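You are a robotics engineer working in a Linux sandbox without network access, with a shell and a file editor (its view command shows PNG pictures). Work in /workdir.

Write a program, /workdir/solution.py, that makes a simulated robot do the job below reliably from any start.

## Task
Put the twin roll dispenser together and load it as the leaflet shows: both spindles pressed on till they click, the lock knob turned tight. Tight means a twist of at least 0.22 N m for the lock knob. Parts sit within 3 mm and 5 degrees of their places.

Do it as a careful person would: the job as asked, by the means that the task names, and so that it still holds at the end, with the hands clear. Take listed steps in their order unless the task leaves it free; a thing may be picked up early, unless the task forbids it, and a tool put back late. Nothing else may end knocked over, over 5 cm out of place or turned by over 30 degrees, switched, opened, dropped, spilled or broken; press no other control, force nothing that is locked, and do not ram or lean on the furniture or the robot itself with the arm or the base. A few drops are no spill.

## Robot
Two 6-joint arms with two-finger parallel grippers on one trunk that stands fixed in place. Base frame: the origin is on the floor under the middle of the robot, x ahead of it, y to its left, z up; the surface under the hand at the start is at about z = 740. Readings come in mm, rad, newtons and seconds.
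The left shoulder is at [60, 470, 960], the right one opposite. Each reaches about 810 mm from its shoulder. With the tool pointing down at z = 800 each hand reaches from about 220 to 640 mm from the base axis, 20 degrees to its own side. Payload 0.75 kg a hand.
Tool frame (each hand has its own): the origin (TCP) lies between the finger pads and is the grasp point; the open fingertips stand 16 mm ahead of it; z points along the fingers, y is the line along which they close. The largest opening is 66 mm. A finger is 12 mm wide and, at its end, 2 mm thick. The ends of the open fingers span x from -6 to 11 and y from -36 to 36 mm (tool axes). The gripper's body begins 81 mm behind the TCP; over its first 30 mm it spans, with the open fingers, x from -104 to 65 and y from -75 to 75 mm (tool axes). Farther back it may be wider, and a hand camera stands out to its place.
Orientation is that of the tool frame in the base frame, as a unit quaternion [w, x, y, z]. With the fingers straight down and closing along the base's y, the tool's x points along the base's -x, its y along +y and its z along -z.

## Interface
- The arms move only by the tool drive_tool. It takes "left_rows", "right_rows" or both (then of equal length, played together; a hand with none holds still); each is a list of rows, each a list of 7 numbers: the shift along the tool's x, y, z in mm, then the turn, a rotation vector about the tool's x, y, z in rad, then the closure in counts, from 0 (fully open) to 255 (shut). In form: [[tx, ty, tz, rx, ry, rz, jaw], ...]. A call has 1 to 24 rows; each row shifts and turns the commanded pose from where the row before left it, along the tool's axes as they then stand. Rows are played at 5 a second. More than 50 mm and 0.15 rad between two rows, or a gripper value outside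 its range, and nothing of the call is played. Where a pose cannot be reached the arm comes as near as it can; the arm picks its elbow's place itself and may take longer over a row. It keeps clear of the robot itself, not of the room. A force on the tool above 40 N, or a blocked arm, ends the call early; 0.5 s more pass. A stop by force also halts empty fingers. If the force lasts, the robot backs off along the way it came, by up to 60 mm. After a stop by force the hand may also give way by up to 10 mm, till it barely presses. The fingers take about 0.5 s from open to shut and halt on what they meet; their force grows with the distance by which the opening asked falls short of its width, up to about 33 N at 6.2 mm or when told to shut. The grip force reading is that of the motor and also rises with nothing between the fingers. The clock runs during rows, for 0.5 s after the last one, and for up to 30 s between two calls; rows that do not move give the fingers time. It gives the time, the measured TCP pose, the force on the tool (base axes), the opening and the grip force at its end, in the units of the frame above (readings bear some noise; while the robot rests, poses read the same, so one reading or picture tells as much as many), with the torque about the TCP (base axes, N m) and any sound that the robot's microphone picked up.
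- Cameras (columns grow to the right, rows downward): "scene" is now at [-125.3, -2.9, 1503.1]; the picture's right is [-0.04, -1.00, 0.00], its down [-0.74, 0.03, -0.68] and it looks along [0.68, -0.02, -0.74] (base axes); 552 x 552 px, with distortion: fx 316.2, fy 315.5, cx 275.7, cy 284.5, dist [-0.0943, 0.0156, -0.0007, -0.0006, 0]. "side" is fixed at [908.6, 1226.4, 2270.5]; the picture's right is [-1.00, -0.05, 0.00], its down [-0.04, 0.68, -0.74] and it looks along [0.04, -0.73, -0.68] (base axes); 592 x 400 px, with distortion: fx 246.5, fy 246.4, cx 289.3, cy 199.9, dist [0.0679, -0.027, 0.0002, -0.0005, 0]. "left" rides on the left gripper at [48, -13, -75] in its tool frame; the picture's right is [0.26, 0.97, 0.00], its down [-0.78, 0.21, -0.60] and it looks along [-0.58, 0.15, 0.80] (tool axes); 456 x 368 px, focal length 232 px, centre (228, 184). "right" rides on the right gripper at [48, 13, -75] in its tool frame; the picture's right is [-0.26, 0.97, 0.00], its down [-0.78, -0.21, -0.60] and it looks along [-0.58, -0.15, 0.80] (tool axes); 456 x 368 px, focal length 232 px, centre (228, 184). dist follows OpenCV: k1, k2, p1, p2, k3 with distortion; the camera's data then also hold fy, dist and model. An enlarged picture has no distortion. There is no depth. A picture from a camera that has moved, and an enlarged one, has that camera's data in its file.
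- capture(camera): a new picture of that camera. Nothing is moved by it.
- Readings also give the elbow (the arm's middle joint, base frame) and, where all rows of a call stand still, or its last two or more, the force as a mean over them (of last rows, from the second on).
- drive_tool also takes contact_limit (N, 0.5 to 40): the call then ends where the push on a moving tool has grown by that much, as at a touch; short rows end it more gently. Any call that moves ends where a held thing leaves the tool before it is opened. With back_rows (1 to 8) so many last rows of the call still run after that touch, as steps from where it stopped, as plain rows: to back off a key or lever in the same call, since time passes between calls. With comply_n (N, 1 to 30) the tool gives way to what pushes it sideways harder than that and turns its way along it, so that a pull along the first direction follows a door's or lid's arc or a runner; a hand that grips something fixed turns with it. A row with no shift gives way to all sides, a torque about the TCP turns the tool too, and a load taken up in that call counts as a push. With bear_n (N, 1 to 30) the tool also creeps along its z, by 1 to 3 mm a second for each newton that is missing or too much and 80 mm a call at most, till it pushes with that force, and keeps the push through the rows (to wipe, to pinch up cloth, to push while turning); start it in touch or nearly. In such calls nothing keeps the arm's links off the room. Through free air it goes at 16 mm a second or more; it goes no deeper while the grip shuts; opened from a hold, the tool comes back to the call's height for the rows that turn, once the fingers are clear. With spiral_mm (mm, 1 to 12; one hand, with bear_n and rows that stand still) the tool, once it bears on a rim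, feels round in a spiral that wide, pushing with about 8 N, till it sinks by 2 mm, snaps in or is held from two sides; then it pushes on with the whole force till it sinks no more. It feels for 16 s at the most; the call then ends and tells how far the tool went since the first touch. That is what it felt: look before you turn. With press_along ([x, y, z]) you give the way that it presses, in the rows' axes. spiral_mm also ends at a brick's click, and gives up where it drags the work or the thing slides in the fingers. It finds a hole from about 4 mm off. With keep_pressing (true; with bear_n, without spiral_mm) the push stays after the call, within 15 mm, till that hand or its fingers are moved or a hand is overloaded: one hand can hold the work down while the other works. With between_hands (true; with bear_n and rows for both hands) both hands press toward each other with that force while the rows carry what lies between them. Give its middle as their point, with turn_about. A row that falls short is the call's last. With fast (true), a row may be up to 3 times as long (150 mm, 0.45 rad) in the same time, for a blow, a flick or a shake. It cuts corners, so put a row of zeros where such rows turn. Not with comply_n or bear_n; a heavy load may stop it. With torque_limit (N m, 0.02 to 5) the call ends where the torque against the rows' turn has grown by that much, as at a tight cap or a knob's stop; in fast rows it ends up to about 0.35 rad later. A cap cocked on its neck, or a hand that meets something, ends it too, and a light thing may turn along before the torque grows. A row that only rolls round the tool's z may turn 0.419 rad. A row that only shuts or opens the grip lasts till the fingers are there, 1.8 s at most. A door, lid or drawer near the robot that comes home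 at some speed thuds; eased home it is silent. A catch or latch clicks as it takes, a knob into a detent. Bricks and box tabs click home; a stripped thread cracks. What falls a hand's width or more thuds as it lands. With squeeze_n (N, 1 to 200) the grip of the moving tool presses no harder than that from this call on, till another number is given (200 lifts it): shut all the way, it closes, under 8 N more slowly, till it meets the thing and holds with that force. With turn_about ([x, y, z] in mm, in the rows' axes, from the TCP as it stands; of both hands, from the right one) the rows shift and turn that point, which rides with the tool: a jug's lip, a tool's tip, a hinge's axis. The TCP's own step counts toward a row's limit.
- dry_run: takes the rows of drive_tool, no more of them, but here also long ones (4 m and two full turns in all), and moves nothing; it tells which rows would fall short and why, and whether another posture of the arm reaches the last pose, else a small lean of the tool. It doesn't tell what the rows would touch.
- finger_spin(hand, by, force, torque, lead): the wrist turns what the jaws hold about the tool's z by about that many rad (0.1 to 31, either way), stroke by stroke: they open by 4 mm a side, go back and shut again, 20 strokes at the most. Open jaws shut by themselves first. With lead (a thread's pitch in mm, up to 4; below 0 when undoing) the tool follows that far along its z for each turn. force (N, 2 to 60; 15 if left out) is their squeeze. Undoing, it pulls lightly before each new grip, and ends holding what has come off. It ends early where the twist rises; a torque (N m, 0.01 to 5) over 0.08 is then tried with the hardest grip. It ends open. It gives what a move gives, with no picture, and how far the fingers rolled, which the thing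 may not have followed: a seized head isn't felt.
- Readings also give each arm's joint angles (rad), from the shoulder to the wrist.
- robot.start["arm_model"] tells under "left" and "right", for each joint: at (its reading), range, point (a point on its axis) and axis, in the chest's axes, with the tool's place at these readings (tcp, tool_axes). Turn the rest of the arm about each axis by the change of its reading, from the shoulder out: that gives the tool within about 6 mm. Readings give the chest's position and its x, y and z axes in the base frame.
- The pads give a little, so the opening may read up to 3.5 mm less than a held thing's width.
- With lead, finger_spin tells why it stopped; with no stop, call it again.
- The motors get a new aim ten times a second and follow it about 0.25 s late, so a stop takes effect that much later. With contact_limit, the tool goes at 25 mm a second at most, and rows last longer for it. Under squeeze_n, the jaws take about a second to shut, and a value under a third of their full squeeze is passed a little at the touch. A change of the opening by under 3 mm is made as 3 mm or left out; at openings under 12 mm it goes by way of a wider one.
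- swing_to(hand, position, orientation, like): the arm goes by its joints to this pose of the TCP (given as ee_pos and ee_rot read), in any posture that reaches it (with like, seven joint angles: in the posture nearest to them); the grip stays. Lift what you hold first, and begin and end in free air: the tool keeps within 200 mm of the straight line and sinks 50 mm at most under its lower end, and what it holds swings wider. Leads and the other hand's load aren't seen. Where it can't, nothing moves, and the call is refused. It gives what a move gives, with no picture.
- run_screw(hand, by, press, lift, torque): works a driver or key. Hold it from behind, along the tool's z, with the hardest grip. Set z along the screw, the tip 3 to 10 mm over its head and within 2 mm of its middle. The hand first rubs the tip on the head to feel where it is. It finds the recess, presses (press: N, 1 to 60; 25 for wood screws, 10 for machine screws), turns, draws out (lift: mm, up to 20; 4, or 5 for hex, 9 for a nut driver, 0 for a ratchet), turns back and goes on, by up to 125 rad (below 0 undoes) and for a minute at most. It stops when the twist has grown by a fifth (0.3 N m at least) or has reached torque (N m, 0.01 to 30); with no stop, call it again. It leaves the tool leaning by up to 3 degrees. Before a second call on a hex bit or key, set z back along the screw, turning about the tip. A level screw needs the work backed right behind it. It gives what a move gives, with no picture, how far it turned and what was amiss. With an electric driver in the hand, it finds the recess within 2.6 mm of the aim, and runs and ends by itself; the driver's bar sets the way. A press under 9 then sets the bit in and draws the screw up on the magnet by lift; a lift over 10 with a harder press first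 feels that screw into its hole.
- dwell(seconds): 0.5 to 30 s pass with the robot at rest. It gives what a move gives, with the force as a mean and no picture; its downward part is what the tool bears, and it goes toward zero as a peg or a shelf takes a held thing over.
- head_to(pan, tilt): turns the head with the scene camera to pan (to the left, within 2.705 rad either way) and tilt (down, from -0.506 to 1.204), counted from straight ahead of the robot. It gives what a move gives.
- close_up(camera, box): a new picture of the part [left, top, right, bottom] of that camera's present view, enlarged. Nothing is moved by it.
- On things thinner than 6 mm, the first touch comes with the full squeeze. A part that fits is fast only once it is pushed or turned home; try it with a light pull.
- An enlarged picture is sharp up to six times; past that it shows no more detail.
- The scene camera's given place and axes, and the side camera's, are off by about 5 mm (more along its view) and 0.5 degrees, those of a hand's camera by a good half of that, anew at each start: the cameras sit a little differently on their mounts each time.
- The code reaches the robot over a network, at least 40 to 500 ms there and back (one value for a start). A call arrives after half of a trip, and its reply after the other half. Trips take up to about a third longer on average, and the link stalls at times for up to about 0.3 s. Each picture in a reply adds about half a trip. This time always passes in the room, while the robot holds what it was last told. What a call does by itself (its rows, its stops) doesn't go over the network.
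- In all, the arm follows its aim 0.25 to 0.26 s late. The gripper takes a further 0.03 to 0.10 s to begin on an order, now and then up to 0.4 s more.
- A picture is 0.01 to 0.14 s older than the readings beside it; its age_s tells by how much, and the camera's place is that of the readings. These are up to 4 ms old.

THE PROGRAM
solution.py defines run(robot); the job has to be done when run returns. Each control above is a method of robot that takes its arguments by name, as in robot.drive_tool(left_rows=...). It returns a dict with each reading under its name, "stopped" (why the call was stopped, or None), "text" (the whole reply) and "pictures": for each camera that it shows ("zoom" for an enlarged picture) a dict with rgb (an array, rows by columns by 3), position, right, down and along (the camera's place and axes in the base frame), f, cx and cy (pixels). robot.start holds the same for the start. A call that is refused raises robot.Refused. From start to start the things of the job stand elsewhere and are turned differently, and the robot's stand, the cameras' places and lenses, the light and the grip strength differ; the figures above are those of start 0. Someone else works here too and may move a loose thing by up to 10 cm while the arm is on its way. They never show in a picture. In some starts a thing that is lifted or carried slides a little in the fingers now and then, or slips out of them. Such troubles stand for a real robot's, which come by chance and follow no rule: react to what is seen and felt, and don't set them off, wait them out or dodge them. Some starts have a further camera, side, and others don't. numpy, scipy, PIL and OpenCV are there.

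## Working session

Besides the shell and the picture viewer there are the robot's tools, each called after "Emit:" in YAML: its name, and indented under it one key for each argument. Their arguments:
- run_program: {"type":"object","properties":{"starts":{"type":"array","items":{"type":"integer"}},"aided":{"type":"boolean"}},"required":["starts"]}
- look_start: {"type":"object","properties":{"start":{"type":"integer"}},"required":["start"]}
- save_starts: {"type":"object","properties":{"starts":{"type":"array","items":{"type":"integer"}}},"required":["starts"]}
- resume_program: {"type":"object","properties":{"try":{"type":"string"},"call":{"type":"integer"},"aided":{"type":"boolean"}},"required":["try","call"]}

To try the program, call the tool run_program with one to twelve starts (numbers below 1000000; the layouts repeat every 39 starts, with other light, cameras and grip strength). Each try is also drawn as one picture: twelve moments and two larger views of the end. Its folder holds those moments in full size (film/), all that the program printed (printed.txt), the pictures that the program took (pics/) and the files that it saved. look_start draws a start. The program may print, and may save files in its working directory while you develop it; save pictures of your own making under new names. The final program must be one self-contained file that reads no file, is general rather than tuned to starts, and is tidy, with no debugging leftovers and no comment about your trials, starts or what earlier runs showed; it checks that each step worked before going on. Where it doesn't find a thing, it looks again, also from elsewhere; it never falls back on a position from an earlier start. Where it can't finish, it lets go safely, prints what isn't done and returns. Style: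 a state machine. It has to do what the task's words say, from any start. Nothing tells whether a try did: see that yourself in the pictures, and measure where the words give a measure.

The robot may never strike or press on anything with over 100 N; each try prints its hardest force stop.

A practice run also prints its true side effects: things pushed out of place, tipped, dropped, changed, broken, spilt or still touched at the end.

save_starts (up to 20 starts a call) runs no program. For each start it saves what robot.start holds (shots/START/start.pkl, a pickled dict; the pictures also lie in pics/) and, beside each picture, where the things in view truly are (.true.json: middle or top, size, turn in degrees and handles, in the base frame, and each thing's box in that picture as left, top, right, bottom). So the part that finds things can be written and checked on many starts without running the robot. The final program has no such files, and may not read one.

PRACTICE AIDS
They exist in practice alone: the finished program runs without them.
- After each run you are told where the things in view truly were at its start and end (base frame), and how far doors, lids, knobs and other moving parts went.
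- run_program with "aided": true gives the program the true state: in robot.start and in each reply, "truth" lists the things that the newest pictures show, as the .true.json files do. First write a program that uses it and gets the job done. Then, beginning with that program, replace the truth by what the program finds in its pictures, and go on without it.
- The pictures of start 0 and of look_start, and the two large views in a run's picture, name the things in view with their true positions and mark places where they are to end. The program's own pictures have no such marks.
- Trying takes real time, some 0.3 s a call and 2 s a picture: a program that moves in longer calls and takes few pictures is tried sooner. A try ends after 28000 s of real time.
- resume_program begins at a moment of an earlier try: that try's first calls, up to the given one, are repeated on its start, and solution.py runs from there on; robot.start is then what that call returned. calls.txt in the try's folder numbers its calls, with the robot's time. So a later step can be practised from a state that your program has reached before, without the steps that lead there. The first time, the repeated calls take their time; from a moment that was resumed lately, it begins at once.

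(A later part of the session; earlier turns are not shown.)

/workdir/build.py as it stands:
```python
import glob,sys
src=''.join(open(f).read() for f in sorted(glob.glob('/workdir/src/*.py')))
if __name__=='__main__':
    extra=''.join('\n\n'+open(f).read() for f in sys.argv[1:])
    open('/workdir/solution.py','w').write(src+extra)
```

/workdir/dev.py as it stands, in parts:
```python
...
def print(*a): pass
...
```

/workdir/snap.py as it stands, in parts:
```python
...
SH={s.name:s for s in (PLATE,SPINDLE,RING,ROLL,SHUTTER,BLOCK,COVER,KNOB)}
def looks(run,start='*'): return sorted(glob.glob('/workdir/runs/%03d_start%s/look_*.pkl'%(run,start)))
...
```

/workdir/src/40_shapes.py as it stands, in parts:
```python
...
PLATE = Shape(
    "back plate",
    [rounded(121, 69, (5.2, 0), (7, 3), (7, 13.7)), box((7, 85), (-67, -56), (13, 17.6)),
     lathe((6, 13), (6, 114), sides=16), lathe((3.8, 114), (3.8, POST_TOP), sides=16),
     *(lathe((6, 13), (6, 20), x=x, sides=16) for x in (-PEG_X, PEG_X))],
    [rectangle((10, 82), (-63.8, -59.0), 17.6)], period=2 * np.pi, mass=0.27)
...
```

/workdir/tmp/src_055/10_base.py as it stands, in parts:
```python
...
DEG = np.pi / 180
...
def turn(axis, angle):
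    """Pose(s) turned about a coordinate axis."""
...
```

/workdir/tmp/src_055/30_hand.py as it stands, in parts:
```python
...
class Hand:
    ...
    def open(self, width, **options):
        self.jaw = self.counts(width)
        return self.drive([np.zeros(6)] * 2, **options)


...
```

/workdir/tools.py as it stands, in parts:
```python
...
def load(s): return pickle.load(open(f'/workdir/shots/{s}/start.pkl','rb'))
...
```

```bash
cd /workdir && sed -n 1,280p src/70_job*
```

```text
# ------------------------------------------------------------------ the job

# Postures for the calibration, for the right arm: x, y, z, then pitch, tilt and roll in degrees.
TOUR = ((340, -470, 960, 0, 0, 0), (330, -250, 1000, -15, 0, 0), (380, -80, 950, 0, 0, -69),
        (420, -130, 960, 22, 0, 75), (520, -300, 950, 15, 0, 143), (520, -440, 960, 0, 0, -143),
        (450, -540, 1000, -10, 0, 75), (400, -350, 950, 0, 22, 29), (420, -220, 950, 0, -22, -29),
        (470, -30, 960, 35, 0, 0))
# Postures from which a hand camera looks behind things.
OUTLOOKS = ((400, -560, 1020, 0, 0, 0), (560, -520, 1000, 15, 0, 0), (560, -250, 1000, 15, 0, 0),
            (480, -60, 1000, 25, 0, 0), (360, -220, 1020, 0, 0, 0))

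# The twist reading at which the knob counts as tight: what is asked for, plus the wrist's own friction.
TIGHT = 0.22 + 0.1
LEAD = 1.25 / (2 * np.pi)
# How far above its seat the cover is when its top meets the post.
ON_POST_TIP = 25.0


def tour_posture(x, y, z, pitch, tilt, roll):
    facing = turn(Z, np.arctan2(*(np.array([x, y]) - shoulder("right")[:2])[::-1]))
    return joints_for("right", shift(x, y, z) @ facing @ turn(X, tilt * DEG) @ pointing(0, pitch * DEG, roll * DEG))


def around(points, margin):
    """Corners of a box around some points."""
    return np.array(list(itertools.product(*zip(points.min(0) - margin, points.max(0) + margin))))


def holds(hand, thing):
    """Whether the shut fingers stand as far apart as the thing is wide."""
    return max(HANDLING[thing.shape].width - 7, 1) < hand.width < HANDLING[thing.shape].width + 7


class Job:
    """The state machine. Each state is a method that does its work and returns the next state.

    calibrate -> survey -> check -> choose -> approach -> grip -> transport -> align -> insert
    (-> press or tighten) -> release -> survey, until all seats are filled. search looks for a
    part that the survey does not show. A Trouble leads to recover, and too many to give_up.
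    """

    MOST_SETBACKS = 20
    MOST_PLANS = 60
    MOST_STROKES = 13

    def __init__(self, robot):
        self.rig, self.bench, self.seats = Rig(robot), Bench(), leaflet()
        self.wood_tones, self.move, self.plans, self.setbacks = {}, None, 0, 0
        self.searched, self.strokes, self.snug = False, 0, False

    def run(self, state):
        while state:
            try:
                state = state()
            except Trouble as trouble:
                state = self.after(trouble)

    def after(self, trouble):
        print(f"Setback: {trouble}.")
        self.setbacks += 1
        if self.move:
            self.move.thing.mishaps += 1
        return self.recover if self.setbacks < self.MOST_SETBACKS else self.give_up

    # -------- helpers

    @property
    def plate(self):
        return self.bench.one(PLATE)

    @property
    def empty(self):
        return [seat for seat in self.seats if not seat.part]

    def load_of(self, hand):
        return next((thing for thing in self.bench.things if thing.carrier is hand), None)

    def travel(self, hand, pose):
        """Take a hand over everything to a pose; with a load it stays as low over that pose as is free."""
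        load = self.load_of(hand)
        points = hand_points(hand.width)
        near, wide = (self.bench.relief(margin) for margin in (3, 21))
        if load:
            points = np.vstack([points, carry(inverse(hand.pose), skin(self.bench.with_riders(load), 16))])
            pose = shift(z=wide.depth(pose[None], points)[0] + 40) @ pose
        hand.follow(route(hand, hand.pose, pose, points, near, wide)[0])

    def park(self, hand):
        """Take a hand out of the scene camera's way; with a load it stays over the bench."""
        if self.load_of(hand):
            self.travel(hand, self.rig.calibration.tool(hand.side, hand.q * (0, 1, 1, 1, 1, 1)))
        elif abs(hand.q - PARKED).max() > 0.1:
            self.travel(hand, self.rig.calibration.tool(hand.side, PARKED))
            hand.swing(PARKED)

    def look(self, camera, points=None):
        view = self.rig.view(camera, points)
        return [sort_colours(view, self.wood_tones)] if view else []

    def arms(self):
        return [body for hand in self.rig.hands.values() for body in hand.bodies("scene")]

    def hiding(self, thing):
        return self.bench.hiding(thing, self.arms())

    def goal(self, height=0.0):
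        """The pose of the moved thing at some height over its goal."""
        return shift(z=height) @ (self.plate.pose if self.move.seat else UPRIGHT) @ self.move.goal

    def tool_at(self, height):
        return self.goal(height) @ inverse(self.move.thing.local)

    def height(self):
        return self.move.thing.middle[2] - carry(self.goal(), self.move.thing.shape.middle[None])[0, 2]

    def poise(self, height, tolerance=0.9):
        """Hold the thing just above its goal, as exactly as the arm can."""
        self.move.hand.settle(self.tool_at(height), tolerance, self.move.thing.local[:3, 3])

    def sink(self, floor, force=9.0, step=9.0, most=20):
        """Lower the held thing to a height over its goal, or till a force holds it up; gives the height.

        Where it stalls, the arm pushes harder, by most newtons at the most.
        """
        hand, push = self.move.hand, 0
        while (height := self.height()) > floor + 2 and push <= most:
            hand.go(self.tool_at(max(height - step, floor)), 4, push)
            self.confirm_hold()
            if self.height() > height - 1:
                if hand.force > force:
                    break
                push, step = push + 5, min(step, 5)
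        return self.height()

    def feel_way_on(self, mouth, **gently):
        """Lower the held thing past a height at which it may catch; if it does, try a little to each side."""
        move, goal = self.move, self.move.goal
        for radius, angle in [(0, 0), *itertools.product((1.7, 3.2), np.arange(0, 720, 144) * DEG)]:
            move.goal = shift(radius * np.cos(angle), radius * np.sin(angle)) @ goal
            if radius:
                self.poise(mouth + 5)
            if self.sink(mouth - 7, **gently) < mouth - 4:
                return
        raise Trouble(f"the {move.thing.shape.name} does not find its way on")

    def let_go(self):
        hand = self.move.hand
        hand.load = 0.0
        hand.go(hand.pose, push=0)
        hand.open(HANDLING[self.move.thing.shape].opening)

    def set_down(self):
        """Carry the held thing to a free spot, if there is a way, and lower it there until it rests."""
        hand, thing = self.move.hand, self.move.thing
        planner = Planner(self.rig, self.bench, thing)
        if move := first_that_works([(move, planner) for move in planner.aside([])]):
            hand.follow(planner.carrying(move, hand.pose)[0])
        self.move = Move(0, hand, thing, inverse(thing.local), shift(z=TABLE - thing.points[:, 2].min()) @ thing.pose, 0)
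        self.sink(-2)
        self.release()

    def confirm_hold(self):
        if not holds(self.move.hand, self.move.thing):
            raise Trouble(f"the {self.move.thing.shape.name} is not in the hand")

    def inspect(self, plate_too=True):
        """Look how the held thing lies in the fingers, and where the plate is."""
        hand, thing = self.move.hand, self.move.thing
        points = around(np.vstack([thing.points, self.plate.points]), 12)
        views = self.look(hand.side, points) + self.look("scene", points)
        if plate_too:
            self.inspect_plate(views)
        before, fits = thing.local, []
        for slide, swing in itertools.product((0, 10), (0, -12, 12, -24, 24)):
            thing.pose = shift(z=-slide) @ hand.pose @ turn(Y, swing * DEG) @ before
            score = judge(thing, views, self.hiding(thing), IN_HAND, frame=hand.pose) or 0
            fits.append((score - 0.18 * bool(swing) - 0.1 * bool(slide), thing.local))
            if score > 0.65:
                break
        score, thing.local = max(fits, key=lambda entry: entry[0])
        if score < 0.3:
            thing.local = before
            thing.mishaps += 1
            raise Trouble(f"the {thing.shape.name} does not show in the hand")

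    def inspect_plate(self, views):
        """Refit the plate. Under the cover its edges mislead, so there only a clear shift counts."""
        plate, before = self.plate, self.plate.pose
        score = self.bench.track(plate, views, self.arms())
        if score is not None and score < SURE:
            raise Trouble("the back plate is no longer where it was")
        if self.move.thing.shape is COVER and length(plate.points - carry(before, PLATE.points)).max() < 4:
            plate.pose = before

    # -------- states

    def calibrate(self):
        """Fit the errors of the cameras and the arms to the grain of the bench."""
        rig, calibration = self.rig, self.rig.calibration
        for hand in rig.hands.values():
            hand.swing(PARKED)
        tiles = [rig.picture("scene", around(np.array([[x, y, TABLE]]), (125, 125, 0)))
                 for x in (370, 660) for y in range(-560, 561, 280)]
        given = picture_pose(tiles[0])
        grain = BenchMap([View("scene", tile, given) for tile in tiles])
        for side, hand in rig.hands.items():
            for x, y, *rest in TOUR if not calibration.knows(side) else ():
                hand.swing(tour_posture(x, y - 25 * (self.setbacks % 3), *rest))
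                picture = rig.picture(side)
                view = View(side, picture, picture_pose(picture))
                if matches := grain.locate(view):
                    calibration.add(view, picture_pose(picture), hand.q, matches, given)
            hand.swing(PARKED)
        if not all(map(calibration.knows, SIDES)):
            raise Trouble("a hand camera does not recognise the bench")
        calibration.solve(given)
        return self.survey

    def survey(self):
        """With the arms out of the way, find where everything stands."""
        bench = self.bench
        for hand in self.rig.hands.values():
            self.park(hand)
        tiles = [self.rig.view("scene", around(np.array([[560, y, TABLE]]), (350, 190, 0)))
                 for y in (-185, 185, -555, 555)]
        view = sort_colours(BenchMap(tiles).view, self.wood_tones)
        if not bench.top.any():
            bench.outline_top(view)
        bench.update(view, self.arms())
        return self.check if self.plate else self.search

    def check(self):
        """See that the part that was put on last sits in its place; if not, it is loose again.

        The spindles and the knob are known to be fast by their click and by the twist.
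        """
        seat = self.move and self.move.seat
        if not seat or not seat.part or seat.shape in (SPINDLE, KNOB):
            return self.choose
        part = seat.part
        views = self.look("scene", around(np.vstack([part.points, self.plate.points]), 12))
        if seat.shape is not COVER:
            self.bench.track(self.plate, views, self.arms())
        seen = self.bench.find_over(part, views, self.arms(), seat.mouth + 12)
        if seen and seen.middle[2] < part.middle[2] + 5:
            return self.choose
        seat.part = None
        self.bench.things.remove(part)
        if seen:
            self.bench.things.append(seen)
        raise Trouble(f"the {seat.shape.name} does not sit in its place")

    def search(self):
        """Look for missing parts from above, with the hand cameras."""
        bench = self.bench
        self.searched = True
        for hand in [hand for hand in self.rig.hands.values() if not self.load_of(hand)]:
            for x, y, *attitude in OUTLOOKS:
                if bench.missing():
                    self.travel(hand, self.rig.calibration.tool(hand.side, tour_posture(x, y, *attitude)))
                    bench.search(self.look(hand.side)[0], hand.bodies(hand.side))
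            self.park(hand)
        for shape in (PLATE, self.empty[0].shape):
            if not bench.loose(shape):
                raise Trouble(f"the {shape.name} does not show")
        return self.choose

    def choose(self):
        """Plan the next move: a part to its seat or to a stopover, or the plate into better reach."""
        if not self.empty:
            print("The dispenser is put together and loaded.")
            return None
        if self.strokes:
            return self.revisit
        self.plans += 1
        if self.plans > self.MOST_PLANS:
            return self.give_up
        shape = self.empty[0].shape
```

```bash
cd /workdir && sed -n 281,560p src/70_job*
```

```text
        if not self.bench.loose(shape) or (self.bench.missing() and not self.searched):
            return self.search
        self.move = Strategy(self.rig, self.bench, self.empty).next_move()
        if not self.move:
            raise Trouble(f"there is no way to fit the {shape.name}")
        if self.move.thing.carrier:
            return self.transport
        return self.approach if self.move.thing.oriented else self.orient

    def orient(self):
        """Look at the cover's long sides from close by, until it is clear which of them has the window."""
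        hand, cover = self.move.hand, self.move.thing
        bearings = np.add.outer((90, 270), (-25, 0, 25)).reshape(-1, 1) * DEG
        tools = (cover.pose @ turn(Z, bearings) @ shift((-170, -230), 0, 240) @ pointing(0)).reshape(-1, 4, 4)
        costs = strain(self.rig.calibration.joints(hand.side, tools)) + 3 * (tools[:, :3, 0] @ cover.pose[:3, 0]) ** 2
        costs[self.bench.relief(21).depth(tools, hand_points(hand.OPENING)) > -30] = np.inf
        for i in np.argsort(costs)[:min(np.isfinite(costs).sum(), 4)]:
            self.travel(hand, tools[i])
            if self.bench.reorient(cover, self.look(hand.side), hand.bodies(hand.side)) > 0.05:
                break
        cover.oriented = True
        return self.choose

    def approach(self):
        """Bring the open hand over the thing and see that it is still there."""
        move, hand, thing = self.move, self.move.hand, self.move.thing
        hand.jaw = hand.counts(HANDLING[thing.shape].opening)
        self.travel(hand, shift(z=PICK_HOVER) @ thing.pose @ move.grip)
        before, points = thing.middle, around(thing.points, 15)
        score = self.bench.track(thing, self.look(hand.side, points) + self.look("scene", points), self.arms())
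        if score is not None and score < SURE or length(thing.middle - before) > 10:
            raise Trouble(f"the {thing.shape.name} is no longer where it was")
        return self.grip

    def grip(self):
        """Lower the fingers around the thing, step by step in case they meet something, and shut them."""
        move, hand, thing = self.move, self.move.hand, self.move.thing
        way, pick = HANDLING[thing.shape], thing.pose @ move.grip
        hand.settle(shift(z=PICK_HOVER - 10) @ pick, 2.0)
        for height in (20, 4):
            hand.go(shift(z=height) @ pick, 8)
            if hand.pose[2, 3] > pick[2, 3] + height + 6:
                raise Trouble(f"the fingers met something over the {thing.shape.name}")
        hand.settle(pick, 1.2)
        hand.open(0, squeeze_n=way.squeeze)
        self.confirm_hold()
        thing.put_on(hand)
        thing.local = shift(y=inverse(move.grip)[1, 3] - thing.local[1, 3]) @ thing.local
        hand.load = self.bench.mass(thing)
        return self.transport

    def transport(self):
        """Carry the thing over everything until it is right above its goal."""
        move, hand = self.move, self.move.hand
        move.grip = inverse(move.thing.local)
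        path, _ = Planner(self.rig, self.bench, move.thing).carrying(move, hand.pose)
        if move.seat:
            path = path[:(length(path[:, :2, 3] - path[-1, :2, 3]) < 0.3).argmax() + 1]
        hand.follow(path)
        self.confirm_hold()
        return self.align if move.seat else self.lower

    def align(self):
        """Set the thing just over its seat by what the cameras show."""
        move, hand, thing = self.move, self.move.hand, self.move.thing
        for _ in range(4):
            planned = self.tool_at(0)
            self.inspect()
            if length(carry(planned, FINGER.points) - carry(self.tool_at(0), FINGER.points)).max() > 12:
                return self.choose
            miss = length(thing.points - carry(self.goal(move.hover), thing.shape.points)).max()
            if self.height() > move.hover + 10:
                hand.go(self.tool_at(self.height()))
            self.poise(move.hover)
            if miss < 3:
                break
        return {SHUTTER: self.slot_in, COVER: self.close, KNOB: self.thread}.get(thing.shape, self.enter)

    def enter(self):
        """Start the thing onto its peg or spindle."""
        self.feel_way_on(self.move.seat.mouth)
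        return self.press if self.move.thing.shape is SPINDLE else self.lower

    def lower(self):
        """Lower the thing to where it is let go."""
        self.sink(self.move.rise + 6 if self.move.rise else -2)
        return self.release

    def close(self):
        """Lower the cover over the rolls, with its front wall well clear of the shutter, and onto the post."""
        move, hand = self.move, self.move.hand
        for height in range(130, 35, -13):
            aim = self.goal(height) @ shift(y=-5) @ inverse(move.thing.local)
            hand.go(aim, 5)
            if length(hand.pose[:3, 3] - aim[:3, 3]) > 7:
                raise Trouble("the cover met something on its way down")
        self.poise(ON_POST_TIP + 6)
        self.feel_way_on(ON_POST_TIP, step=4.5, most=5)
        return self.drop_in

    def drop_in(self):
        """Lower the cover into the plate's rim; where it lands on the rim, lift it and try it turned a little."""
        move, hand, goal = self.move, self.move.hand, self.move.goal
        for twist in (0, 0.4, -0.4, 0, 0.8, -0.8, 1.3, -1.3, 2, -2):
            move.goal = goal @ turn(Z, twist * DEG)
            self.poise(14)
            if self.sink(-2, step=3.5, most=5) < 1.5:
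                return self.release
            hand.go(self.tool_at(16), 4, push=0)
            self.inspect(plate_too=False)
        raise Trouble("the cover does not drop into the plate's rim")

    def slot_in(self):
        """Dip the shutter's corner under the fingers into the slot, slide it to the slot's end and set it upright."""
        move, hand, mouth = self.move, self.move.hand, self.move.seat.mouth
        end = np.sign(inverse(move.thing.local)[0, 3])
        corner = shift(end * SHUTTER.high[0])

        def lead(inset, across, height, tilt):
            pose = self.goal(height) @ corner @ shift(-end * inset, across) @ turn(Y, end * tilt * DEG) @ inverse(corner)
            hand.go(pose @ inverse(move.thing.local), 2, push=0)
            return (inverse(self.goal() @ corner) @ move.thing.pose @ corner)[:3, 3]

        lead(4, 0, mouth + 3, 6)
        for across in (0, 0, 1.5, -1.5, 2.5, -2.5, 3.5, -3.5):
            _, across, height = lead(4, across, mouth - 3.5, 6)
            if height < mouth - 2:
                break
        else:
            raise Trouble("the shutter does not find its slot")
        along = lead(-4, across, mouth - 4, 6)[0]
        lead(-end * along - 1, across, mouth - 4, 0)
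        goal, move.goal = move.goal, move.goal @ shift(along, across)
        self.sink(-2)
        move.goal = goal
        return self.confirm_slot

    def confirm_slot(self):
        """See that the shutter's lower edge is all the way down in the slot before it is let go."""
        self.inspect()
        edge = np.outer((-1, 1), SHUTTER.high * (1, 0, 0))
        if length(carry(self.move.thing.pose, edge) - carry(self.goal(), edge)).max() > 3.5:
            raise Trouble("the shutter does not stand in its slot")
        return self.release

    def press(self):
        """Push a spindle down until it clicks."""
        hand = self.move.hand
        for push in range(14, 85, 7):
            reply = hand.go(self.tool_at(max(0, self.height() - 4)), 4, push)
            if "snap" in reply["text"] or reply["stopped"]:
                break
        hand.go(self.tool_at(0), push=0)
        if "snap" not in reply["text"]:
            raise Trouble("the spindle did not click")
        return self.release

    def thread(self):
        """Set the knob on the post with the wrist turned back, and see that a first stroke draws it on."""
        move, hand, knob = self.move, self.move.hand, self.move.thing
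        hand.roll(-hand.ROLL_RANGE - hand.rolled, 0.41)
        move.goal = move.goal @ turn(Z, heading(knob.pose) - heading(self.goal()))
        aim = np.zeros(2)
        for _ in range(4):
            hand.settle(shift(*aim) @ self.tool_at(move.seat.mouth + 3), 0.6, knob.local[:3, 3])
            touch = self.sink(0, 5, 3)
            miss = (knob.pose - self.goal())[:2, 3]
            aim -= 0.5 * miss
            if length(miss) < 1:
                break
        stroke = np.arange(0, 2 * hand.ROLL_RANGE, 0.14)
        hand.follow(self.goal(touch - 1 - LEAD * stroke) @ turn(Z, -stroke) @ inverse(knob.local), push=4)
        if 0.5 < touch - self.height() < 3.5:
            self.strokes = 1
            self.inspect()
            if length((knob.pose - self.goal())[:2, 3]) < 1.8:
                return self.regrip
        self.strokes = 0
        hand.roll(-hand.ROLL_RANGE - 0.2 - hand.rolled, 0.41)
        hand.go(shift(z=12) @ hand.pose, 3, push=0)
        raise Trouble("the lock knob does not catch the thread")

    def screw(self):
        """Turn the knob by one stroke, pushing so that the dispenser does not turn along."""
        hand = self.move.hand
        hand.bear_down(8)
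        self.snug = bool(hand.roll(hand.ROLL_RANGE - hand.rolled, 0.24, torque_limit=0.15)["stopped"])
        return self.regrip

    def tighten(self):
        """Turn the snug knob on in small steps until the twist shows that it is tight."""
        hand, twists, held = self.move.hand, [0], 0
        hand.bear_down(12)
        while len(twists) < 16 and held < TIGHT + 0.08 and self.height() > -4:
            hand.roll(0.08, 0.1)
            twists.append(hand.twist)
            held = max(held, np.mean(twists[-2:]))
        self.snug = held > TIGHT / 2
        return self.release if held > TIGHT else self.regrip

    def regrip(self):
        """Let the knob go, turn the wrist back and take the knob again where the camera shows it."""
        hand, knob = self.move.hand, self.move.thing
        self.let_go()
        knob.put_on(self.plate)
        self.strokes += 1
        if self.strokes > self.MOST_STROKES:
            return self.give_up
        hand.roll(-KNOB.period * int((hand.ROLL_RANGE + 0.1 + hand.rolled) / KNOB.period), 0.41)
        seen = Thing(KNOB, shift(*knob.pose[:3, 3]) @ turn(Z, heading(knob.pose)))
        views = self.look(hand.side, around(knob.points, 10))
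        if (judge(seen, views, hand.bodies(hand.side), ON_POST) or 0) > SURE:
            knob.pose = seen.pose
        yaw = heading(hand.pose) + wrap(6 * (heading(knob.pose) - heading(hand.pose))) / 6
        hand.settle(shift(*knob.pose[:3, 3] + (0, 0, 24)) @ turn(Z, yaw) @ turn(X, np.pi), 1.0)
        hand.open(0)
        knob.put_on(hand)
        if not holds(hand, knob):
            self.strokes = 0
            raise Trouble("the lock knob is not on the post")
        return self.tighten if self.snug else self.screw

    def revisit(self):
        """Come back to the knob that is on the post but not yet tight."""
        self.travel(self.move.hand, self.goal(35) @ self.move.grip)
        return self.regrip

    def release(self):
        """Open the fingers and note where the thing now is."""
        move, thing = self.move, self.move.thing
        self.let_go()
        thing.put_on(self.plate if move.seat else None)
        thing.pose = self.goal()
        if move.seat:
            move.seat.part = thing
        return self.survey

    def recover(self):
        """Let go of what is not properly held or must not be lifted, and take stock."""
        if self.move:
            hand, thing = self.move.hand, self.move.thing
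            if thing.carrier is hand and self.strokes:
                thing.put_on(self.plate)
            elif thing.carrier is hand and not holds(hand, thing):
                self.bench.put_down(thing)
            if not self.load_of(hand):
                self.let_go()
        return self.survey if self.rig.calibration.values.any() else self.calibrate

    def give_up(self):
        """Put down what is held, take the hands away and tell what is left."""
        print("Not done:", ", ".join(seat.shape.name for seat in self.empty) + ".")
        with contextlib.suppress(Trouble):
            self.recover()
            if self.move and self.load_of(self.move.hand):
                self.set_down()
            for hand in self.rig.hands.values():
                self.park(hand)
        return None


def run(robot):
    job = Job(robot)
    job.run(job.calibrate)
```

```bash
cd /workdir && cat dev.py brief.py trb.py rs sh.py snap.py; ls runs | tail -15; ls runs/057_start55 | head -30
```

```text
# ---- dev only
import pickle as _pk, time as _tm, os as _os, sys as _sys, traceback as _tb, io as _io
np.set_printoptions(precision=2,suppress=True,linewidth=200)
_T=[]; sys_print=print
def print(*a): pass
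def tr(*a):
    s=' '.join(('%.2f'%x if isinstance(x,(float,np.floating)) else str(x)) for x in a); _T.append(s); open('trace.txt','a').write(s+'\n')
class Logged:
    def __init__(s,robot):
        s.r=robot; s.start=robot.start; s.Refused=robot.Refused; s.n=0; s.t=robot.start.get('time',0); s.last=robot.start; s.truth=None
    def __getattr__(s,k):
        f=getattr(s.r,k)
        def g(**a):
            r=f(**a); s.n+=1; s.t=r.get('time',s.t); s.truth=r.get('truth',s.truth)
            if 'time' in r:
                s.last=r; h=a.get('hand') or ('left' if 'left_rows' in a else 'right')
                ex=[l for l in r['text'].split('\n') if not l.startswith(('time','left','right','chest','head','stops so far')) or 'turned' in l or 'rolled' in l]
                open('calls.log','a').write('%d %.1f %s %s %s p%s F%s w%s g%s %s %s\n'%(s.n,s.t,k,h,{x:y for x,y in a.items() if x not in('left_rows','right_rows','position','orientation','like','hand')},r[h+'_ee_pos'],r[h+'_ft_force'],r[h+'_grip_width'],r[h+'_finger_force'],r['stopped'] or '',ex or ''))
                if ex or r['stopped']: tr('   !',s.n,r['stopped'] or '',' | '.join(ex)[:300])
            return r
        return g
def _consts():
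    d={k:v for k,v in globals().items() if isinstance(v,(type,Shape,Solid)) and getattr(v,'__module__',__name__)==__name__}
    return d
def _save(job,R,state):
    ids={id(v):k for k,v in _consts().items()}; ids[id(R)]='robot'
    class P(_pk.Pickler):
        def persistent_id(s,o): return ids.get(id(o))
    import zlib
    b=_io.BytesIO(); P(b).dump((job,R.n,state)); open('snap_%d_%s.pkl'%(R.n,state),'wb').write(zlib.compress(b.getvalue(),1))
def _load(path,R):
    import zlib
    class U(_pk.Unpickler):
        def persistent_load(s,k): return R if k=='robot' else globals()[k]
    return U(_io.BytesIO(zlib.decompress(open(path,'rb').read()))).load()
exec(open('/workdir/viz.py').read())
_state=['']
_look=Job.look
def _l(s,*a,**k):
    v=_look(s,*a,**k); R=s.rig.robot
    for x in v:
        cv2.imwrite('v_%d_%s.jpg'%(R.n,x.camera),overlay(x,s.bench.things,s.arms(),2)[...,::-1],[1,88])
        _pk.dump(dict(camera=x.camera,png=cv2.imencode('.png',x.rgb)[1],pose=x.pose,f=x.f,centre=x.centre,tones=dict(s.wood_tones),truth=R.truth,state=_state[0],
            hands={k:(h.q,h.width,h.pose) for k,h in s.rig.hands.items()},things=[(t.shape.name,t.pose,getattr(t.carrier,'side',t.carrier is not None),t is (s.move and s.move.thing)) for t in s.bench.things]),open('look_%03d.pkl'%R.n,'wb'))
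    return v
Job.look=_l
_judge=judge; _quiet=[0]
def judge(thing,views,hiding,*a,**k):
    b=thing.pose; m=thing.middle; r=_judge(thing,views,hiding,*a,**k)
    if 'reaches' not in k and (views[0].size[0]<1000 or length(thing.middle-m)>2 or (r or 0)<.6):
        tr('   fit',thing.shape.name,[v.camera[0] for v in views],r if r is None else round(r,2),thing.middle-m,as_step(thing.pose@inverse(b))[3:]/DEG)
    return r
_bm=Bench.map_the_rest
def _m(s,view,hiding):
    _bm(s,view,hiding)
    H=s.relief(3).heights-TABLE
    cv2.imwrite('map.jpg',np.vstack([cv2.resize(overlay(view,s.things,hiding,1),None,fx=.6,fy=.6,interpolation=cv2.INTER_AREA)[::-1,::-1,::-1],cv2.resize(np.uint8(np.dstack([s.top*100,s.bare*100,np.clip(H*.8+(H>0)*50,0,255)])),(1020,480),interpolation=cv2.INTER_NEAREST)[::-1,::-1]]))
Bench.map_the_rest=_m
def st(job,tag):
    m=job.move; h=m.hand; r=inverse(job.goal())@m.thing.pose; L=job.rig.robot.last
    tr('   ',tag,'rel',r[:3,3].round(1),(as_step(r)[3:]/DEG).round(1),'F',L.get(h.side+'_mean force',L[h.side+'_ft_force']),'w',h.width,*(['Tz',h.twist] if m.thing.shape is KNOB else []))
def near(job,thing):
    T=[t for t in job.rig.robot.truth or [] if KIND.get(t['name']) is thing.shape]
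    return min(T,key=lambda t:length(np.array(t['centre'])-thing.middle)) if T else None
def tru(job,tag,save=True):
    m=job.move; V=job.look('scene',around(np.vstack([m.thing.points,job.plate.points]),8)); t=near(job,m.thing); p=near(job,job.plate)
    if save: cv2.imwrite('e_%s.jpg'%tag,overlay(V[0],job.bench.things,job.arms(),2)[...,::-1])
    if t and p: tr('    true',tag,(np.array(t['centre'])-p['centre'])-(carry(job.goal(),m.thing.shape.middle[None])[0]-job.plate.middle),'tilt',t['tilt'],'yaw',t['yaw'],'plate',p['centre'],p['yaw'],p['tilt'])
_go=Hand.go; _job=[None]
def _g(s,pose,*a,**k):
    r=_go(s,pose,*a,**k); J=_job[0]
    if (len(a)>1 or k.get('push') is not None) and J and J.move and J.move.thing.carrier is s: st(J,'%d p%d to %.0f'%(s.rig.robot.n,a[1] if len(a)>1 else k['push'],(inverse(J.goal())@pose@J.move.thing.local)[2,3]))
    return r
Hand.go=_g
_roll=Hand.roll
def _r(s,a,*b,**k):
    r=_roll(s,a,*b,**k)
    if abs(a)<.1: tr('      twist',s.twist,s.force)
    return r
Hand.roll=_r
def run(robot):
    R=Logged(robot); t0=_tm.time()
    if R.t>0:
        w=open('/workdir/resume.txt').read().split(); job,R.n,name=_load(w[0],R); job.__dict__={'strokes':0,'snug':False,**job.__dict__}; state=getattr(job,w[1] if len(w)>1 else name)
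    else: job=Job(R); state=job.calibrate
    _job[0]=job
    if _os.path.exists('/workdir/hook.py'): exec(open('/workdir/hook.py').read(),globals())
    if globals().get("EXP"): EXP(job); state=None
    try:
        while state:
            _save(job,R,state.__name__); m=job.move; name=_state[0]=state.__name__
            if globals().get('STOP') and STOP(job,name): break
            tr('%d %.0fs %s'%(R.n,R.t,name),*([m.thing.shape.name,m.hand.side,'seat' if m.seat else 'spot %s'%m.goal[:2,3],'cost %.1f pitch %d->%d rise %d'%(m.cost,180-lean(m.thing.pose@m.grip)/DEG,180-lean(job.goal()@m.grip)/DEG,m.rise)] if name=='approach' else []))
            try: state=state()
            except Trouble as e: tr('TROUBLE',e); state=job.after(e)
            if name=='calibrate': tr('    sightings',[sum(x[0]==k for x in job.rig.calibration.sightings) for k in SIDES])
            if name in('grip','align','slot_in','confirm_slot','press','thread','screw','regrip','tighten') and job.move: st(job,name) if name!='grip' else tr('    w',job.move.hand.width)
    except Exception: tr(_tb.format_exc()[-900:])
    tr('end %d calls %.0fs sim %.0fs real'%(R.n,R.t,_tm.time()-t0),'seated',sum(bool(s.part) for s in job.seats))
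    sys_print('\n'.join([l for l in _T[:-1] if l.startswith(('TROUBLE','Trace'))][-4:]+_T[-1:]))
import sys,glob,re
# brief.py RUN [start] : one line per move
for f in sorted(glob.glob('/workdir/runs/%03d_start%s/trace.txt'%(int(sys.argv[1]),sys.argv[2] if len(sys.argv)>2 else '*'))):
    print('==',f.split('/')[-2]); line=''; st=''; last=''
    for l in open(f):
        l=l.rstrip(); m=re.match(r'(\d+) (\d+)s (\w+)(.*)',l)
        if m:
            st=m[3]
            if st=='approach':
                print(line); line='%s %s'%(m[1],re.sub(r'\s+',' ',m[4]).replace('brake ','').replace('back ','').replace('lock ','').replace(' cost','').replace(' pitch','').replace(' rise 0','').replace('left','L').replace('right','R').replace('spot ','').replace(' seat',''))+':'
            elif st in('orient','search','revisit','give_up','tighten','screw','thread'): line+=' '+{'screw':'s'}.get(st,st)
            elif st=='align' and last=='align': line+=' +'
            last=st
        elif l.startswith(('TROUBLE','Trace','end')): line+=' <<'+l[:70]+'>>'
        elif l.startswith('   !') and 'snap' not in l and not re.match(r'   ! \d+  stops so far[^|]*$',l): line+=' !'+l[4:60]
        elif 0 and l.startswith('   fit') and st=='check' and 'plate' not in l and ('cover' not in l or 'cover' in line):
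            g=re.search(r"\] (\S+) \[(.*?)\] \[(.*?)\]",l); line+=' chk %s z%.1f t%.1f'%(g[1],float(g[2].split()[2]),max(abs(float(x)) for x in g[3].split()[:2]))
        elif 0 and l.startswith('   fit') and st=='align' and not ('plate' in l and 'plate' not in line[:12]) and not ('cover' in l and 'knob' in line):
            g=re.search(r"\] (\S+) \[(.*?)\] \[(.*?)\]",l); d=sum(float(x)**2 for x in g[2].split())**.5; a=sum(float(x)**2 for x in g[3].split())**.5
            line+=' (%s %.0fmm %.0f°)'%(g[1],d,a)
        elif re.match(r'\s+\d+ p\d+ to',l) and st in('enter','close','slot_in'): line+='.'
    print(line)
import sys,glob,re
# trb.py RUN [starts]: context of first troubles
for f in sorted(glob.glob('/workdir/runs/%03d_start*/trace.txt'%int(sys.argv[1]))):
    k=f.split('start')[-1].split('/')[0]
    if len(sys.argv)>2 and k not in sys.argv[2:]: continue
    L=[re.sub(r'\s+',' ',l).replace('; the commanded pose is now the measured one','')[:150] for l in open(f)]; seen={}; ap=''; st=''
    for i,l in enumerate(L):
        if re.match(r'\d+ \d+s approach',l): ap=l
        if re.match(r'\d+ \d+s ',l): st=' '.join(l.split()[:3])
        if l.startswith(('TROUBLE','Trace')):
            key=re.sub(r'\d+','',l); seen[key]=seen.get(key,0)+1
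            if seen[key]<=2: print(k,'|',ap[:90].replace('approach ',''),'|',st,'|',l[8:].replace('the ',''))
    print(k,L[-1])
#!/bin/bash
# rs RUN CALL STATE : set the resume point
cd /workdir; f=$(ls runs/$(printf %03d $1)_start${4:-*}/snap_$2_$3.pkl 2>/dev/null | head -1); [ -z "$f" ] && f=$(ls runs/$(printf %03d $1)_start${4:-*}/snap_$2[._]*pkl | head -1); echo "/workdir/$f $3" > resume.txt; cat resume.txt; python3 build.py dev.py
import sys,glob; from tools import *
# sh.py RUN[_START] height cols names...
a=sys.argv[1].split('_'); d=glob.glob('/workdir/runs/%03d_start%s'%(int(a[0]),a[1] if len(a)>1 else '*'))[0]
ims=[im(sorted(glob.glob(d+'/'+n+'*'))[0]) for n in sys.argv[4:]]
H=int(sys.argv[2]); sheet([cv2.resize(i,(i.shape[1]*H//i.shape[0],H),interpolation=cv2.INTER_AREA) for i in ims],int(sys.argv[3]),'/workdir/tmp/a.png')
import build,sys,os
_cwd=os.getcwd(); os.chdir('/workdir/tmp')
exec(build.src+open('/workdir/dev.py').read()); os.chdir(_cwd); print=sys_print
def snap(run,n,start='*'):
    import glob
    class R: pass
    return _load(glob.glob('/workdir/runs/%03d_start%s/snap_%s_*.pkl'%(run,start,n))[0],R())[0]

import glob,pickle
SH={s.name:s for s in (PLATE,SPINDLE,RING,ROLL,SHUTTER,BLOCK,COVER,KNOB)}
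def looks(run,start='*'): return sorted(glob.glob('/workdir/runs/%03d_start%s/look_*.pkl'%(run,start)))
def look(f):
    d=pickle.load(open(f,'rb')); v=View(d['camera'],dict(rgb=cv2.imdecode(d['png'],1),f=d['f'],cx=d['centre'][0]+.5,cy=d['centre'][1]+.5),d['pose'])
    d['view']=sort_colours(v,d['tones']); d['T']=[Thing(SH[t[0]],t[1]) for t in d['things']]; d['n']=int(f[-7:-4])
    d['moved']=next((T for T,t in zip(d['T'],d['things']) if t[3]),None)
    d['arms']=[(P@p,s) for q,w,P in d['hands'].values() for p,s in gripper_bodies(w)]+[(l,ARM_LINK) for k,(q,w,P) in d['hands'].items() for l in link_poses(k,q)[1:3]]
    d['hide']=lambda t:d['arms']+bodies_of(o for o in d['T'] if o is not t)
    return d
__all__=[k for k in globals() if not k.startswith('__')]
055_start3
055_start4
055_start9
057_start41
057_start42
057_start45
057_start48
057_start50
057_start54
057_start55
057_start61
057_start62
057_start63
057_start72
057_start77
calls.log
calls.txt
film
film.png
look_062.pkl
look_063.pkl
look_085.pkl
look_086.pkl
look_1000.pkl
look_1011.pkl
look_1013.pkl
look_1015.pkl
look_1017.pkl
look_1019.pkl
look_1024.pkl
look_1026.pkl
look_1028.pkl
look_1030.pkl
look_1032.pkl
look_1043.pkl
look_1045.pkl
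look_1047.pkl
look_1049.pkl
look_1051.pkl
look_1056.pkl
look_1058.pkl
look_1060.pkl
look_1062.pkl
look_1064.pkl
look_1075.pkl
```

```bash
cd /workdir && grep -n "approach shutter" runs/057_start55/trace.txt; awk '/approach shutter/{f=1} f{print}' runs/057_start55/trace.txt | cut -c1-150 | head -90
```

```text
312:443 816s approach shutter right seat cost 0.2 pitch 20->20 rise 0
443 816s approach shutter right seat cost 0.2 pitch 20->20 rise 0
   fit shutter ['r', 's'] 0.93 [-0.17  0.22 -0.  ] [ 0.04 -0.14  0.16]
447 827s grip
    w 2.90
452 836s transport
454 846s align
   fit back plate ['r', 's'] 0.90 [-0.19 -0.03  0.  ] [ 0.    0.   -0.01]
   fit shutter ['r', 's'] 0.80 [0.34 0.06 1.08] [-0.18  0.76  0.13]
   fit back plate ['r', 's'] 0.85 [-0.02  0.05  0.  ] [0.   0.   0.04]
   fit shutter ['r', 's'] 0.64 [-0.26  0.12 -0.49] [ 0.12  0.31 -0.03]
   fit shutter ['r', 's'] 0.63 [-2.38 -1.5   1.31] [-1.3   3.6  -0.16]
   fit shutter ['r', 's'] 0.61 [9.37 0.02 4.6 ] [ 0.13 -9.77 -0.  ]
   fit shutter ['r', 's'] 0.64 [-13.95   0.05 -13.22] [-0.19 18.99  0.12]
   fit shutter ['r', 's'] 0.29 [6.29 0.76 0.12] [ 0.   -4.19 -0.14]
   fit shutter ['r', 's'] 0.84 [ 0.42 -0.05  0.32] [ 0.   -0.68 -0.04]
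   fit back plate ['r', 's'] 0.86 [-0.01  0.01  0.  ] [ 0.  0. -0.]
   fit shutter ['r', 's'] 0.59 [ 0.91 -0.21  0.49] [-0.22 -0.05 -0.02]
   fit shutter ['r', 's'] 0.64 [-2.53 -1.85  0.4 ] [-1.5   4.01 -0.21]
   fit shutter ['r', 's'] 0.58 [12.05 -0.24  5.02] [ -0.12 -10.25  -0.13]
   fit shutter ['r', 's'] 0.66 [-17.1   -0.25 -14.76] [-0.45 20.28 -0.02]
    align rel [ 0.1 -0.9 20.7] [0.1 0.2 0.1] F [-0.38, -1.39, 1.13] w 2.90
470 864s slot_in
    471 p0 to 20 rel [ 4.7  1.3 21.6] [-0.1 -6.2 -0. ] F [5.39, 6.24, -2.34] w 2.90
    472 p0 to 14 rel [ 4.4  1.4 15.5] [-0.1 -6.2 -0.4] F [0.83, 1.26, 2.52] w 2.90
    473 p0 to 14 rel [ 2.4  1.9 13.3] [ 0.2 -5.9 -0.2] F [0.06, 0.69, 1.52] w 2.90
    474 p0 to 13 rel [-2.6  4.2 14.6] [ 0.3 -6.2 -0.2] F [4.96, 5.24, -2.97] w 2.90
    475 p0 to 10 rel [-3.3  0.7  8.8] [-0.2 -0.  -0.2] F [-4.98, -5.1, 0.4] w 2.90
    476 p0 to -0 rel [ 0.7 -0.5  5.7] [-0.2 -0.3 -0.3] F [-5.53, -4.36, 10.72] w 2.90
    477 p0 to -2 rel [1.7 0.7 5.5] [ 0.  -0.4 -0.1] F [-3.19, -2.81, 10.15] w 2.90
    slot_in rel [-0.8  2.8  5.5] [ 0.  -0.4 -0.1] F [-3.19, -2.81, 10.15] w 2.90
477 877s confirm_slot
   fit back plate ['r', 's'] 0.85 [0.06 0.02 0.  ] [0.   0.   0.02]
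   fit shutter ['r', 's'] 0.77 [-3.37 -0.32 -1.63] [-0.28  3.56 -0.05]
TROUBLE the shutter does not stand in its slot
    confirm_slot rel [-7.   2.1  3.9] [-0.3  3.2 -0.1] F [-3.19, -2.81, 10.15] w 2.90
479 877s recover
479 877s survey
485 887s check
485 887s choose
485 887s transport
487 896s align
   fit back plate ['r', 's'] 0.89 [-0.22 -0.05  0.  ] [ 0.    0.   -0.01]
   fit shutter ['r', 's'] 0.83 [1.9  0.4  7.03] [ 0.14 -2.78  0.33]
   fit back plate ['r', 's'] 0.82 [-0.02  0.04  0.  ] [0.   0.   0.02]
   fit shutter ['r', 's'] 0.65 [ 0.39  0.09 -0.05] [ 0.06 -0.03 -0.01]
   fit shutter ['r', 's'] 0.62 [-3.29 -1.2  -1.3 ] [-1.13  5.32 -0.07]
   fit shutter ['r', 's'] 0.53 [13.08 -0.7   7.03] [ -0.41 -12.17  -0.18]
   fit shutter ['r', 's'] 0.64 [-15.32   0.22 -14.38] [-0.18 19.9   0.26]
   fit shutter ['r', 's'] 0.44 [15.63  0.82  3.93] [  0.61 -12.75  -0.36]
   fit shutter ['r', 's'] 0.85 [ 1.05 -0.02  0.5 ] [ 0.01 -1.01 -0.03]
   fit back plate ['r', 's'] 0.89 [-0.01  0.    0.  ] [ 0.  0. -0.]
   fit shutter ['r', 's'] 0.63 [ 0.72 -0.15  0.53] [-0.17 -0.05  0.11]
   fit shutter ['r', 's'] 0.59 [-3.51 -1.81 -1.  ] [-1.34  4.78 -0.25]
   fit shutter ['r', 's'] 0.60 [12.77 -0.34  5.38] [ -0.13 -10.45  -0.1 ]
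   fit shutter ['r', 's'] 0.67 [-19.29   0.08 -15.51] [-0.22 20.73  0.21]
    align rel [ 0.4 -0.4 21.2] [-0.2  0.1 -0. ] F [-4.51, -4.16, -0.06] w 2.90
502 913s slot_in
    503 p0 to 20 rel [ 3.5  0.7 20. ] [ 0.  -5.8 -0.1] F [5.78, 5.9, -2.24] w 2.90
    504 p0 to 14 rel [ 4.1  1.5 14.7] [ 0.3 -5.9 -0.2] F [0.83, 0.92, 2.2] w 2.90
    505 p0 to 13 rel [-3.   1.3 13.7] [-0.  -6.2 -0.1] F [5.32, 5.66, -2.15] w 2.90
    506 p0 to 10 rel [-4.2  0.8 10. ] [-0.1  0.1  0.1] F [-5.15, -4.78, 0.14] w 2.90
    507 p0 to 1 rel [ 0.9 -0.1  2.9] [ 0.1 -0.1 -0. ] F [0.77, 1.23, 2.33] w 2.90
    508 p0 to -2 rel [ 2.3 -0.9  1.7] [ 0.1 -0.2 -0.1] F [0.22, 0.37, 5.59] w 2.90
    509 p0 to -2 rel [ 2.6 -1.   1.8] [ 0.  -0.4 -0.1] F [-0.33, -0.88, 6.29] w 2.90
    510 p5 to -2 rel [ 2.7 -0.5  1.7] [ 0.1 -0.4 -0. ] F [-2.02, -2.2, 9.31] w 2.90
    slot_in rel [-0.1  1.   1.7] [ 0.1 -0.4 -0. ] F [-2.02, -2.2, 9.31] w 2.90
510 928s confirm_slot
   fit back plate ['r', 's'] 0.85 [0.09 0.04 0.  ] [0.   0.   0.04]
   fit shutter ['r', 's'] 0.90 [-1.53 -0.11 -0.51] [-0.06  1.06  0.01]
    confirm_slot rel [-2.6  0.8  1.2] [ 0.   0.6 -0. ] F [-2.02, -2.2, 9.31] w 2.90
512 928s release
    513 p0 to 1 rel [-2.2  0.8  1.4] [-0.1  0.5  0.2] F [0.05, 0.07, 5.4] w 2.90
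514 932s survey
522 945s check
   fit back plate ['s'] 0.88 [-0.27  0.02  0.  ] [ 0.  0. -0.]
   fit shutter ['s'] 0.54 [0.12 0.25 7.46] [-0.01  0.1   0.05]
   fit shutter ['s'] 0.55 [ 0.06  0.3  -0.07] [-0.15  0.06  0.05]
   fit shutter ['s'] 0.54 [ 0.08  0.49 -5.82] [-0.37  0.07  0.05]
TROUBLE the shutter does not sit in its place
523 945s recover
525 950s survey
   fit shutter ['s'] 0.08 [ 0.28 -2.45 -0.  ] [ 0.06 -0.27  0.04]
529 950s check
529 950s choose
529 950s search
TROUBLE the shutter does not show
555 1027s recover
557 1029s survey
561 1029s check
561 1029s choose
```

```bash
cd /workdir && cat > an30.py <<'E'
from snap import *
import sys
run,s=int(sys.argv[1]),sys.argv[2]; lo,hi=int(sys.argv[3]),int(sys.argv[4]); kind=sys.argv[5]
for f in sorted(looks(run,s),key=lambda f:int(f.split('_')[-1][:-4])):
    n=int(f.split('_')[-1][:-4])
    if not lo<=n<=hi: continue
    d=pickle.load(open(f,'rb'))
    T=d['truth'] or []
    P=[t for t in T if KIND.get(t['name']) is PLATE]; S=[t for t in T if KIND.get(t['name']) is SH[kind]]
    for t in S:
        if P:
            p=P[0]; r=turn(Z,-p['yaw']*DEG)[:3,:3]@(np.array(t['centre'])-p['centre'])
            print(n,d['camera'],d['state'],r.round(1),'tilt',t.get('tilt'),'yaw',t['yaw'],'plate',p['centre'],p['yaw'])
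E
python3 an30.py 57 55 440 560 shutter; sed -n '/^5[01][0-9] /p;/^52[0-5] /p' runs/057_start55/calls.log | cut -c1-170
```

```text
446 right approach [ -36.6 -311.7  -18. ] tilt 0 yaw -79.0 plate [438.0, -93.0, 811.0] -1.0
447 scene approach [ -36.6 -311.7  -18. ] tilt 0 yaw -79.0 plate [438.0, -93.0, 811.0] -1.0
455 right align [ 46.1 -61.2 117. ] tilt 1 yaw 180.0 plate [438.0, -93.0, 811.0] -1.0
456 scene align [ 46.1 -61.2 117. ] tilt 1 yaw 180.0 plate [438.0, -93.0, 811.0] -1.0
461 right align [ 46.1 -61.2  -4. ] tilt 1 yaw 179.0 plate [438.0, -93.0, 811.0] -1.0
462 scene align [ 46.1 -61.2  -4. ] tilt 1 yaw 179.0 plate [438.0, -93.0, 811.0] -1.0
464 right align [ 45.1 -62.2   6. ] tilt 1 yaw 179.0 plate [438.0, -93.0, 811.0] -1.0
465 scene align [ 45.1 -62.2   6. ] tilt 1 yaw 179.0 plate [438.0, -93.0, 811.0] -1.0
478 right confirm_slot [ 43.  -59.3  -9. ] tilt 1 yaw 179.0 plate [438.0, -93.0, 811.0] -1.0
479 scene confirm_slot [ 43.  -59.3  -9. ] tilt 1 yaw 179.0 plate [438.0, -93.0, 811.0] -1.0
488 right align [ 47.1 -61.2 129. ] tilt 2 yaw 179.0 plate [438.0, -93.0, 811.0] -1.0
489 scene align [ 47.1 -61.2 129. ] tilt 2 yaw 179.0 plate [438.0, -93.0, 811.0] -1.0
496 right align [ 45.1 -62.2   0. ] tilt 0 yaw 179.0 plate [438.0, -93.0, 811.0] -1.0
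497 scene align [ 45.1 -62.2   0. ] tilt 0 yaw 179.0 plate [438.0, -93.0, 811.0] -1.0
500 right align [ 44.1 -62.2  11. ] tilt 2 yaw 179.0 plate [438.0, -93.0, 811.0] -1.0
501 scene align [ 44.1 -62.2  11. ] tilt 2 yaw 179.0 plate [438.0, -93.0, 811.0] -1.0
511 right confirm_slot [ 43.1 -60.3  -9. ] tilt 1 yaw 179.0 plate [438.0, -93.0, 811.0] -1.0
512 scene confirm_slot [ 43.1 -60.3  -9. ] tilt 1 yaw 179.0 plate [438.0, -93.0, 811.0] -1.0
523 scene check [ 49.1 -62.2 -16. ] tilt 12 yaw 179.0 plate [438.0, -93.0, 811.0] -1.0
531 left search [ 49.1 -62.2 -16. ] tilt 12 yaw 179.0 plate [438.0, -93.0, 811.0] -1.0
533 left search [ 49.1 -62.2 -16. ] tilt 12 yaw 179.0 plate [438.0, -93.0, 811.0] -1.0
535 left search [ 49.1 -62.2 -16. ] tilt 12 yaw 179.0 plate [438.0, -93.0, 811.0] -1.0
537 left search [ 49.1 -62.2 -16. ] tilt 12 yaw 179.0 plate [438.0, -93.0, 811.0] -1.0
539 left search [ 49.1 -62.2 -16. ] tilt 12 yaw 179.0 plate [438.0, -93.0, 811.0] -1.0
544 right search [ 49.1 -62.2 -16. ] tilt 12 yaw 179.0 plate [438.0, -93.0, 811.0] -1.0
546 right search [ 49.1 -62.2 -16. ] tilt 12 yaw 179.0 plate [438.0, -93.0, 811.0] -1.0
548 right search [ 49.1 -62.2 -16. ] tilt 12 yaw 179.0 plate [438.0, -93.0, 811.0] -1.0
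550 right search [ 49.1 -62.2 -16. ] tilt 12 yaw 179.0 plate [438.0, -93.0, 811.0] -1.0
552 right search [ 49.1 -62.2 -16. ] tilt 12 yaw 179.0 plate [438.0, -93.0, 811.0] -1.0
502 913.1 drive_tool right {} p[457.0, -155.7, 865.7] F[-5.2, -4.7, 0.2] w2.9 g28.1  
503 915.4 drive_tool right {} p[450.3, -154.6, 861.3] F[5.5, 6.2, -2.8] w2.9 g28.2  
504 917.4 drive_tool right {} p[450.7, -154.2, 855.9] F[1.2, 1.5, 2.3] w2.9 g27.7  
505 919.6 drive_tool right {} p[443.2, -153.8, 854.7] F[5.1, 6.8, -2.2] w2.9 g27.8  
506 921.8 drive_tool right {} p[452.4, -154.7, 854.5] F[-5.1, -5.0, -0.1] w2.9 g27.9  
507 923.6 drive_tool right {} p[454.4, -154.4, 847.2] F[0.9, 0.4, 2.3] w2.9 g28.2  
508 925.2 drive_tool right {} p[455.5, -155.2, 846.0] F[-0.4, 0.8, 6.7] w2.9 g28.5  
509 926.8 drive_tool right {} p[455.5, -155.0, 846.0] F[-1.5, -1.3, 6.1] w2.9 g28.1  
510 928.4 drive_tool right {} p[455.5, -154.8, 845.9] F[-2.0, -2.6, 9.5] w2.9 g27.7  
513 930.8 drive_tool right {} p[455.7, -154.6, 846.0] F[0.4, 0.2, 5.9] w2.9 g27.7  
514 932.5 drive_tool right {} p[455.3, -154.2, 845.9] F[-0.8, -1.2, -0.8] w11.9 g0.0  
515 938.0 drive_tool right {} p[484.4, -440.3, 966.2] F[7.0, 1.3, -0.6] w11.9 g0.1  
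516 943.4 drive_tool right {} p[231.4, -641.1, 1081.4] F[3.9, -2.6, 2.0] w11.9 g0.1  
517 944.4 drive_tool right {} p[231.3, -641.0, 1081.3] F[3.8, -2.3, 1.1] w11.9 g0.1  
518 945.2 swing_to right {} p[231.0, -639.9, 1078.1] F[3.1, -2.0, 2.3] w11.9 g0.0  
524 949.5 drive_tool right {} p[230.9, -639.9, 1076.7] F[3.4, -2.9, 2.9] w11.9 g0.1  
525 950.5 drive_tool right {} p[230.8, -639.8, 1076.6] F[2.5, -2.1, 2.4] w11.9 g0.1  
```

```bash
cd /workdir && python3 sh.py 57_55 520 2 v_496 v_497 v_500 v_501
```

```text
(no output)
```

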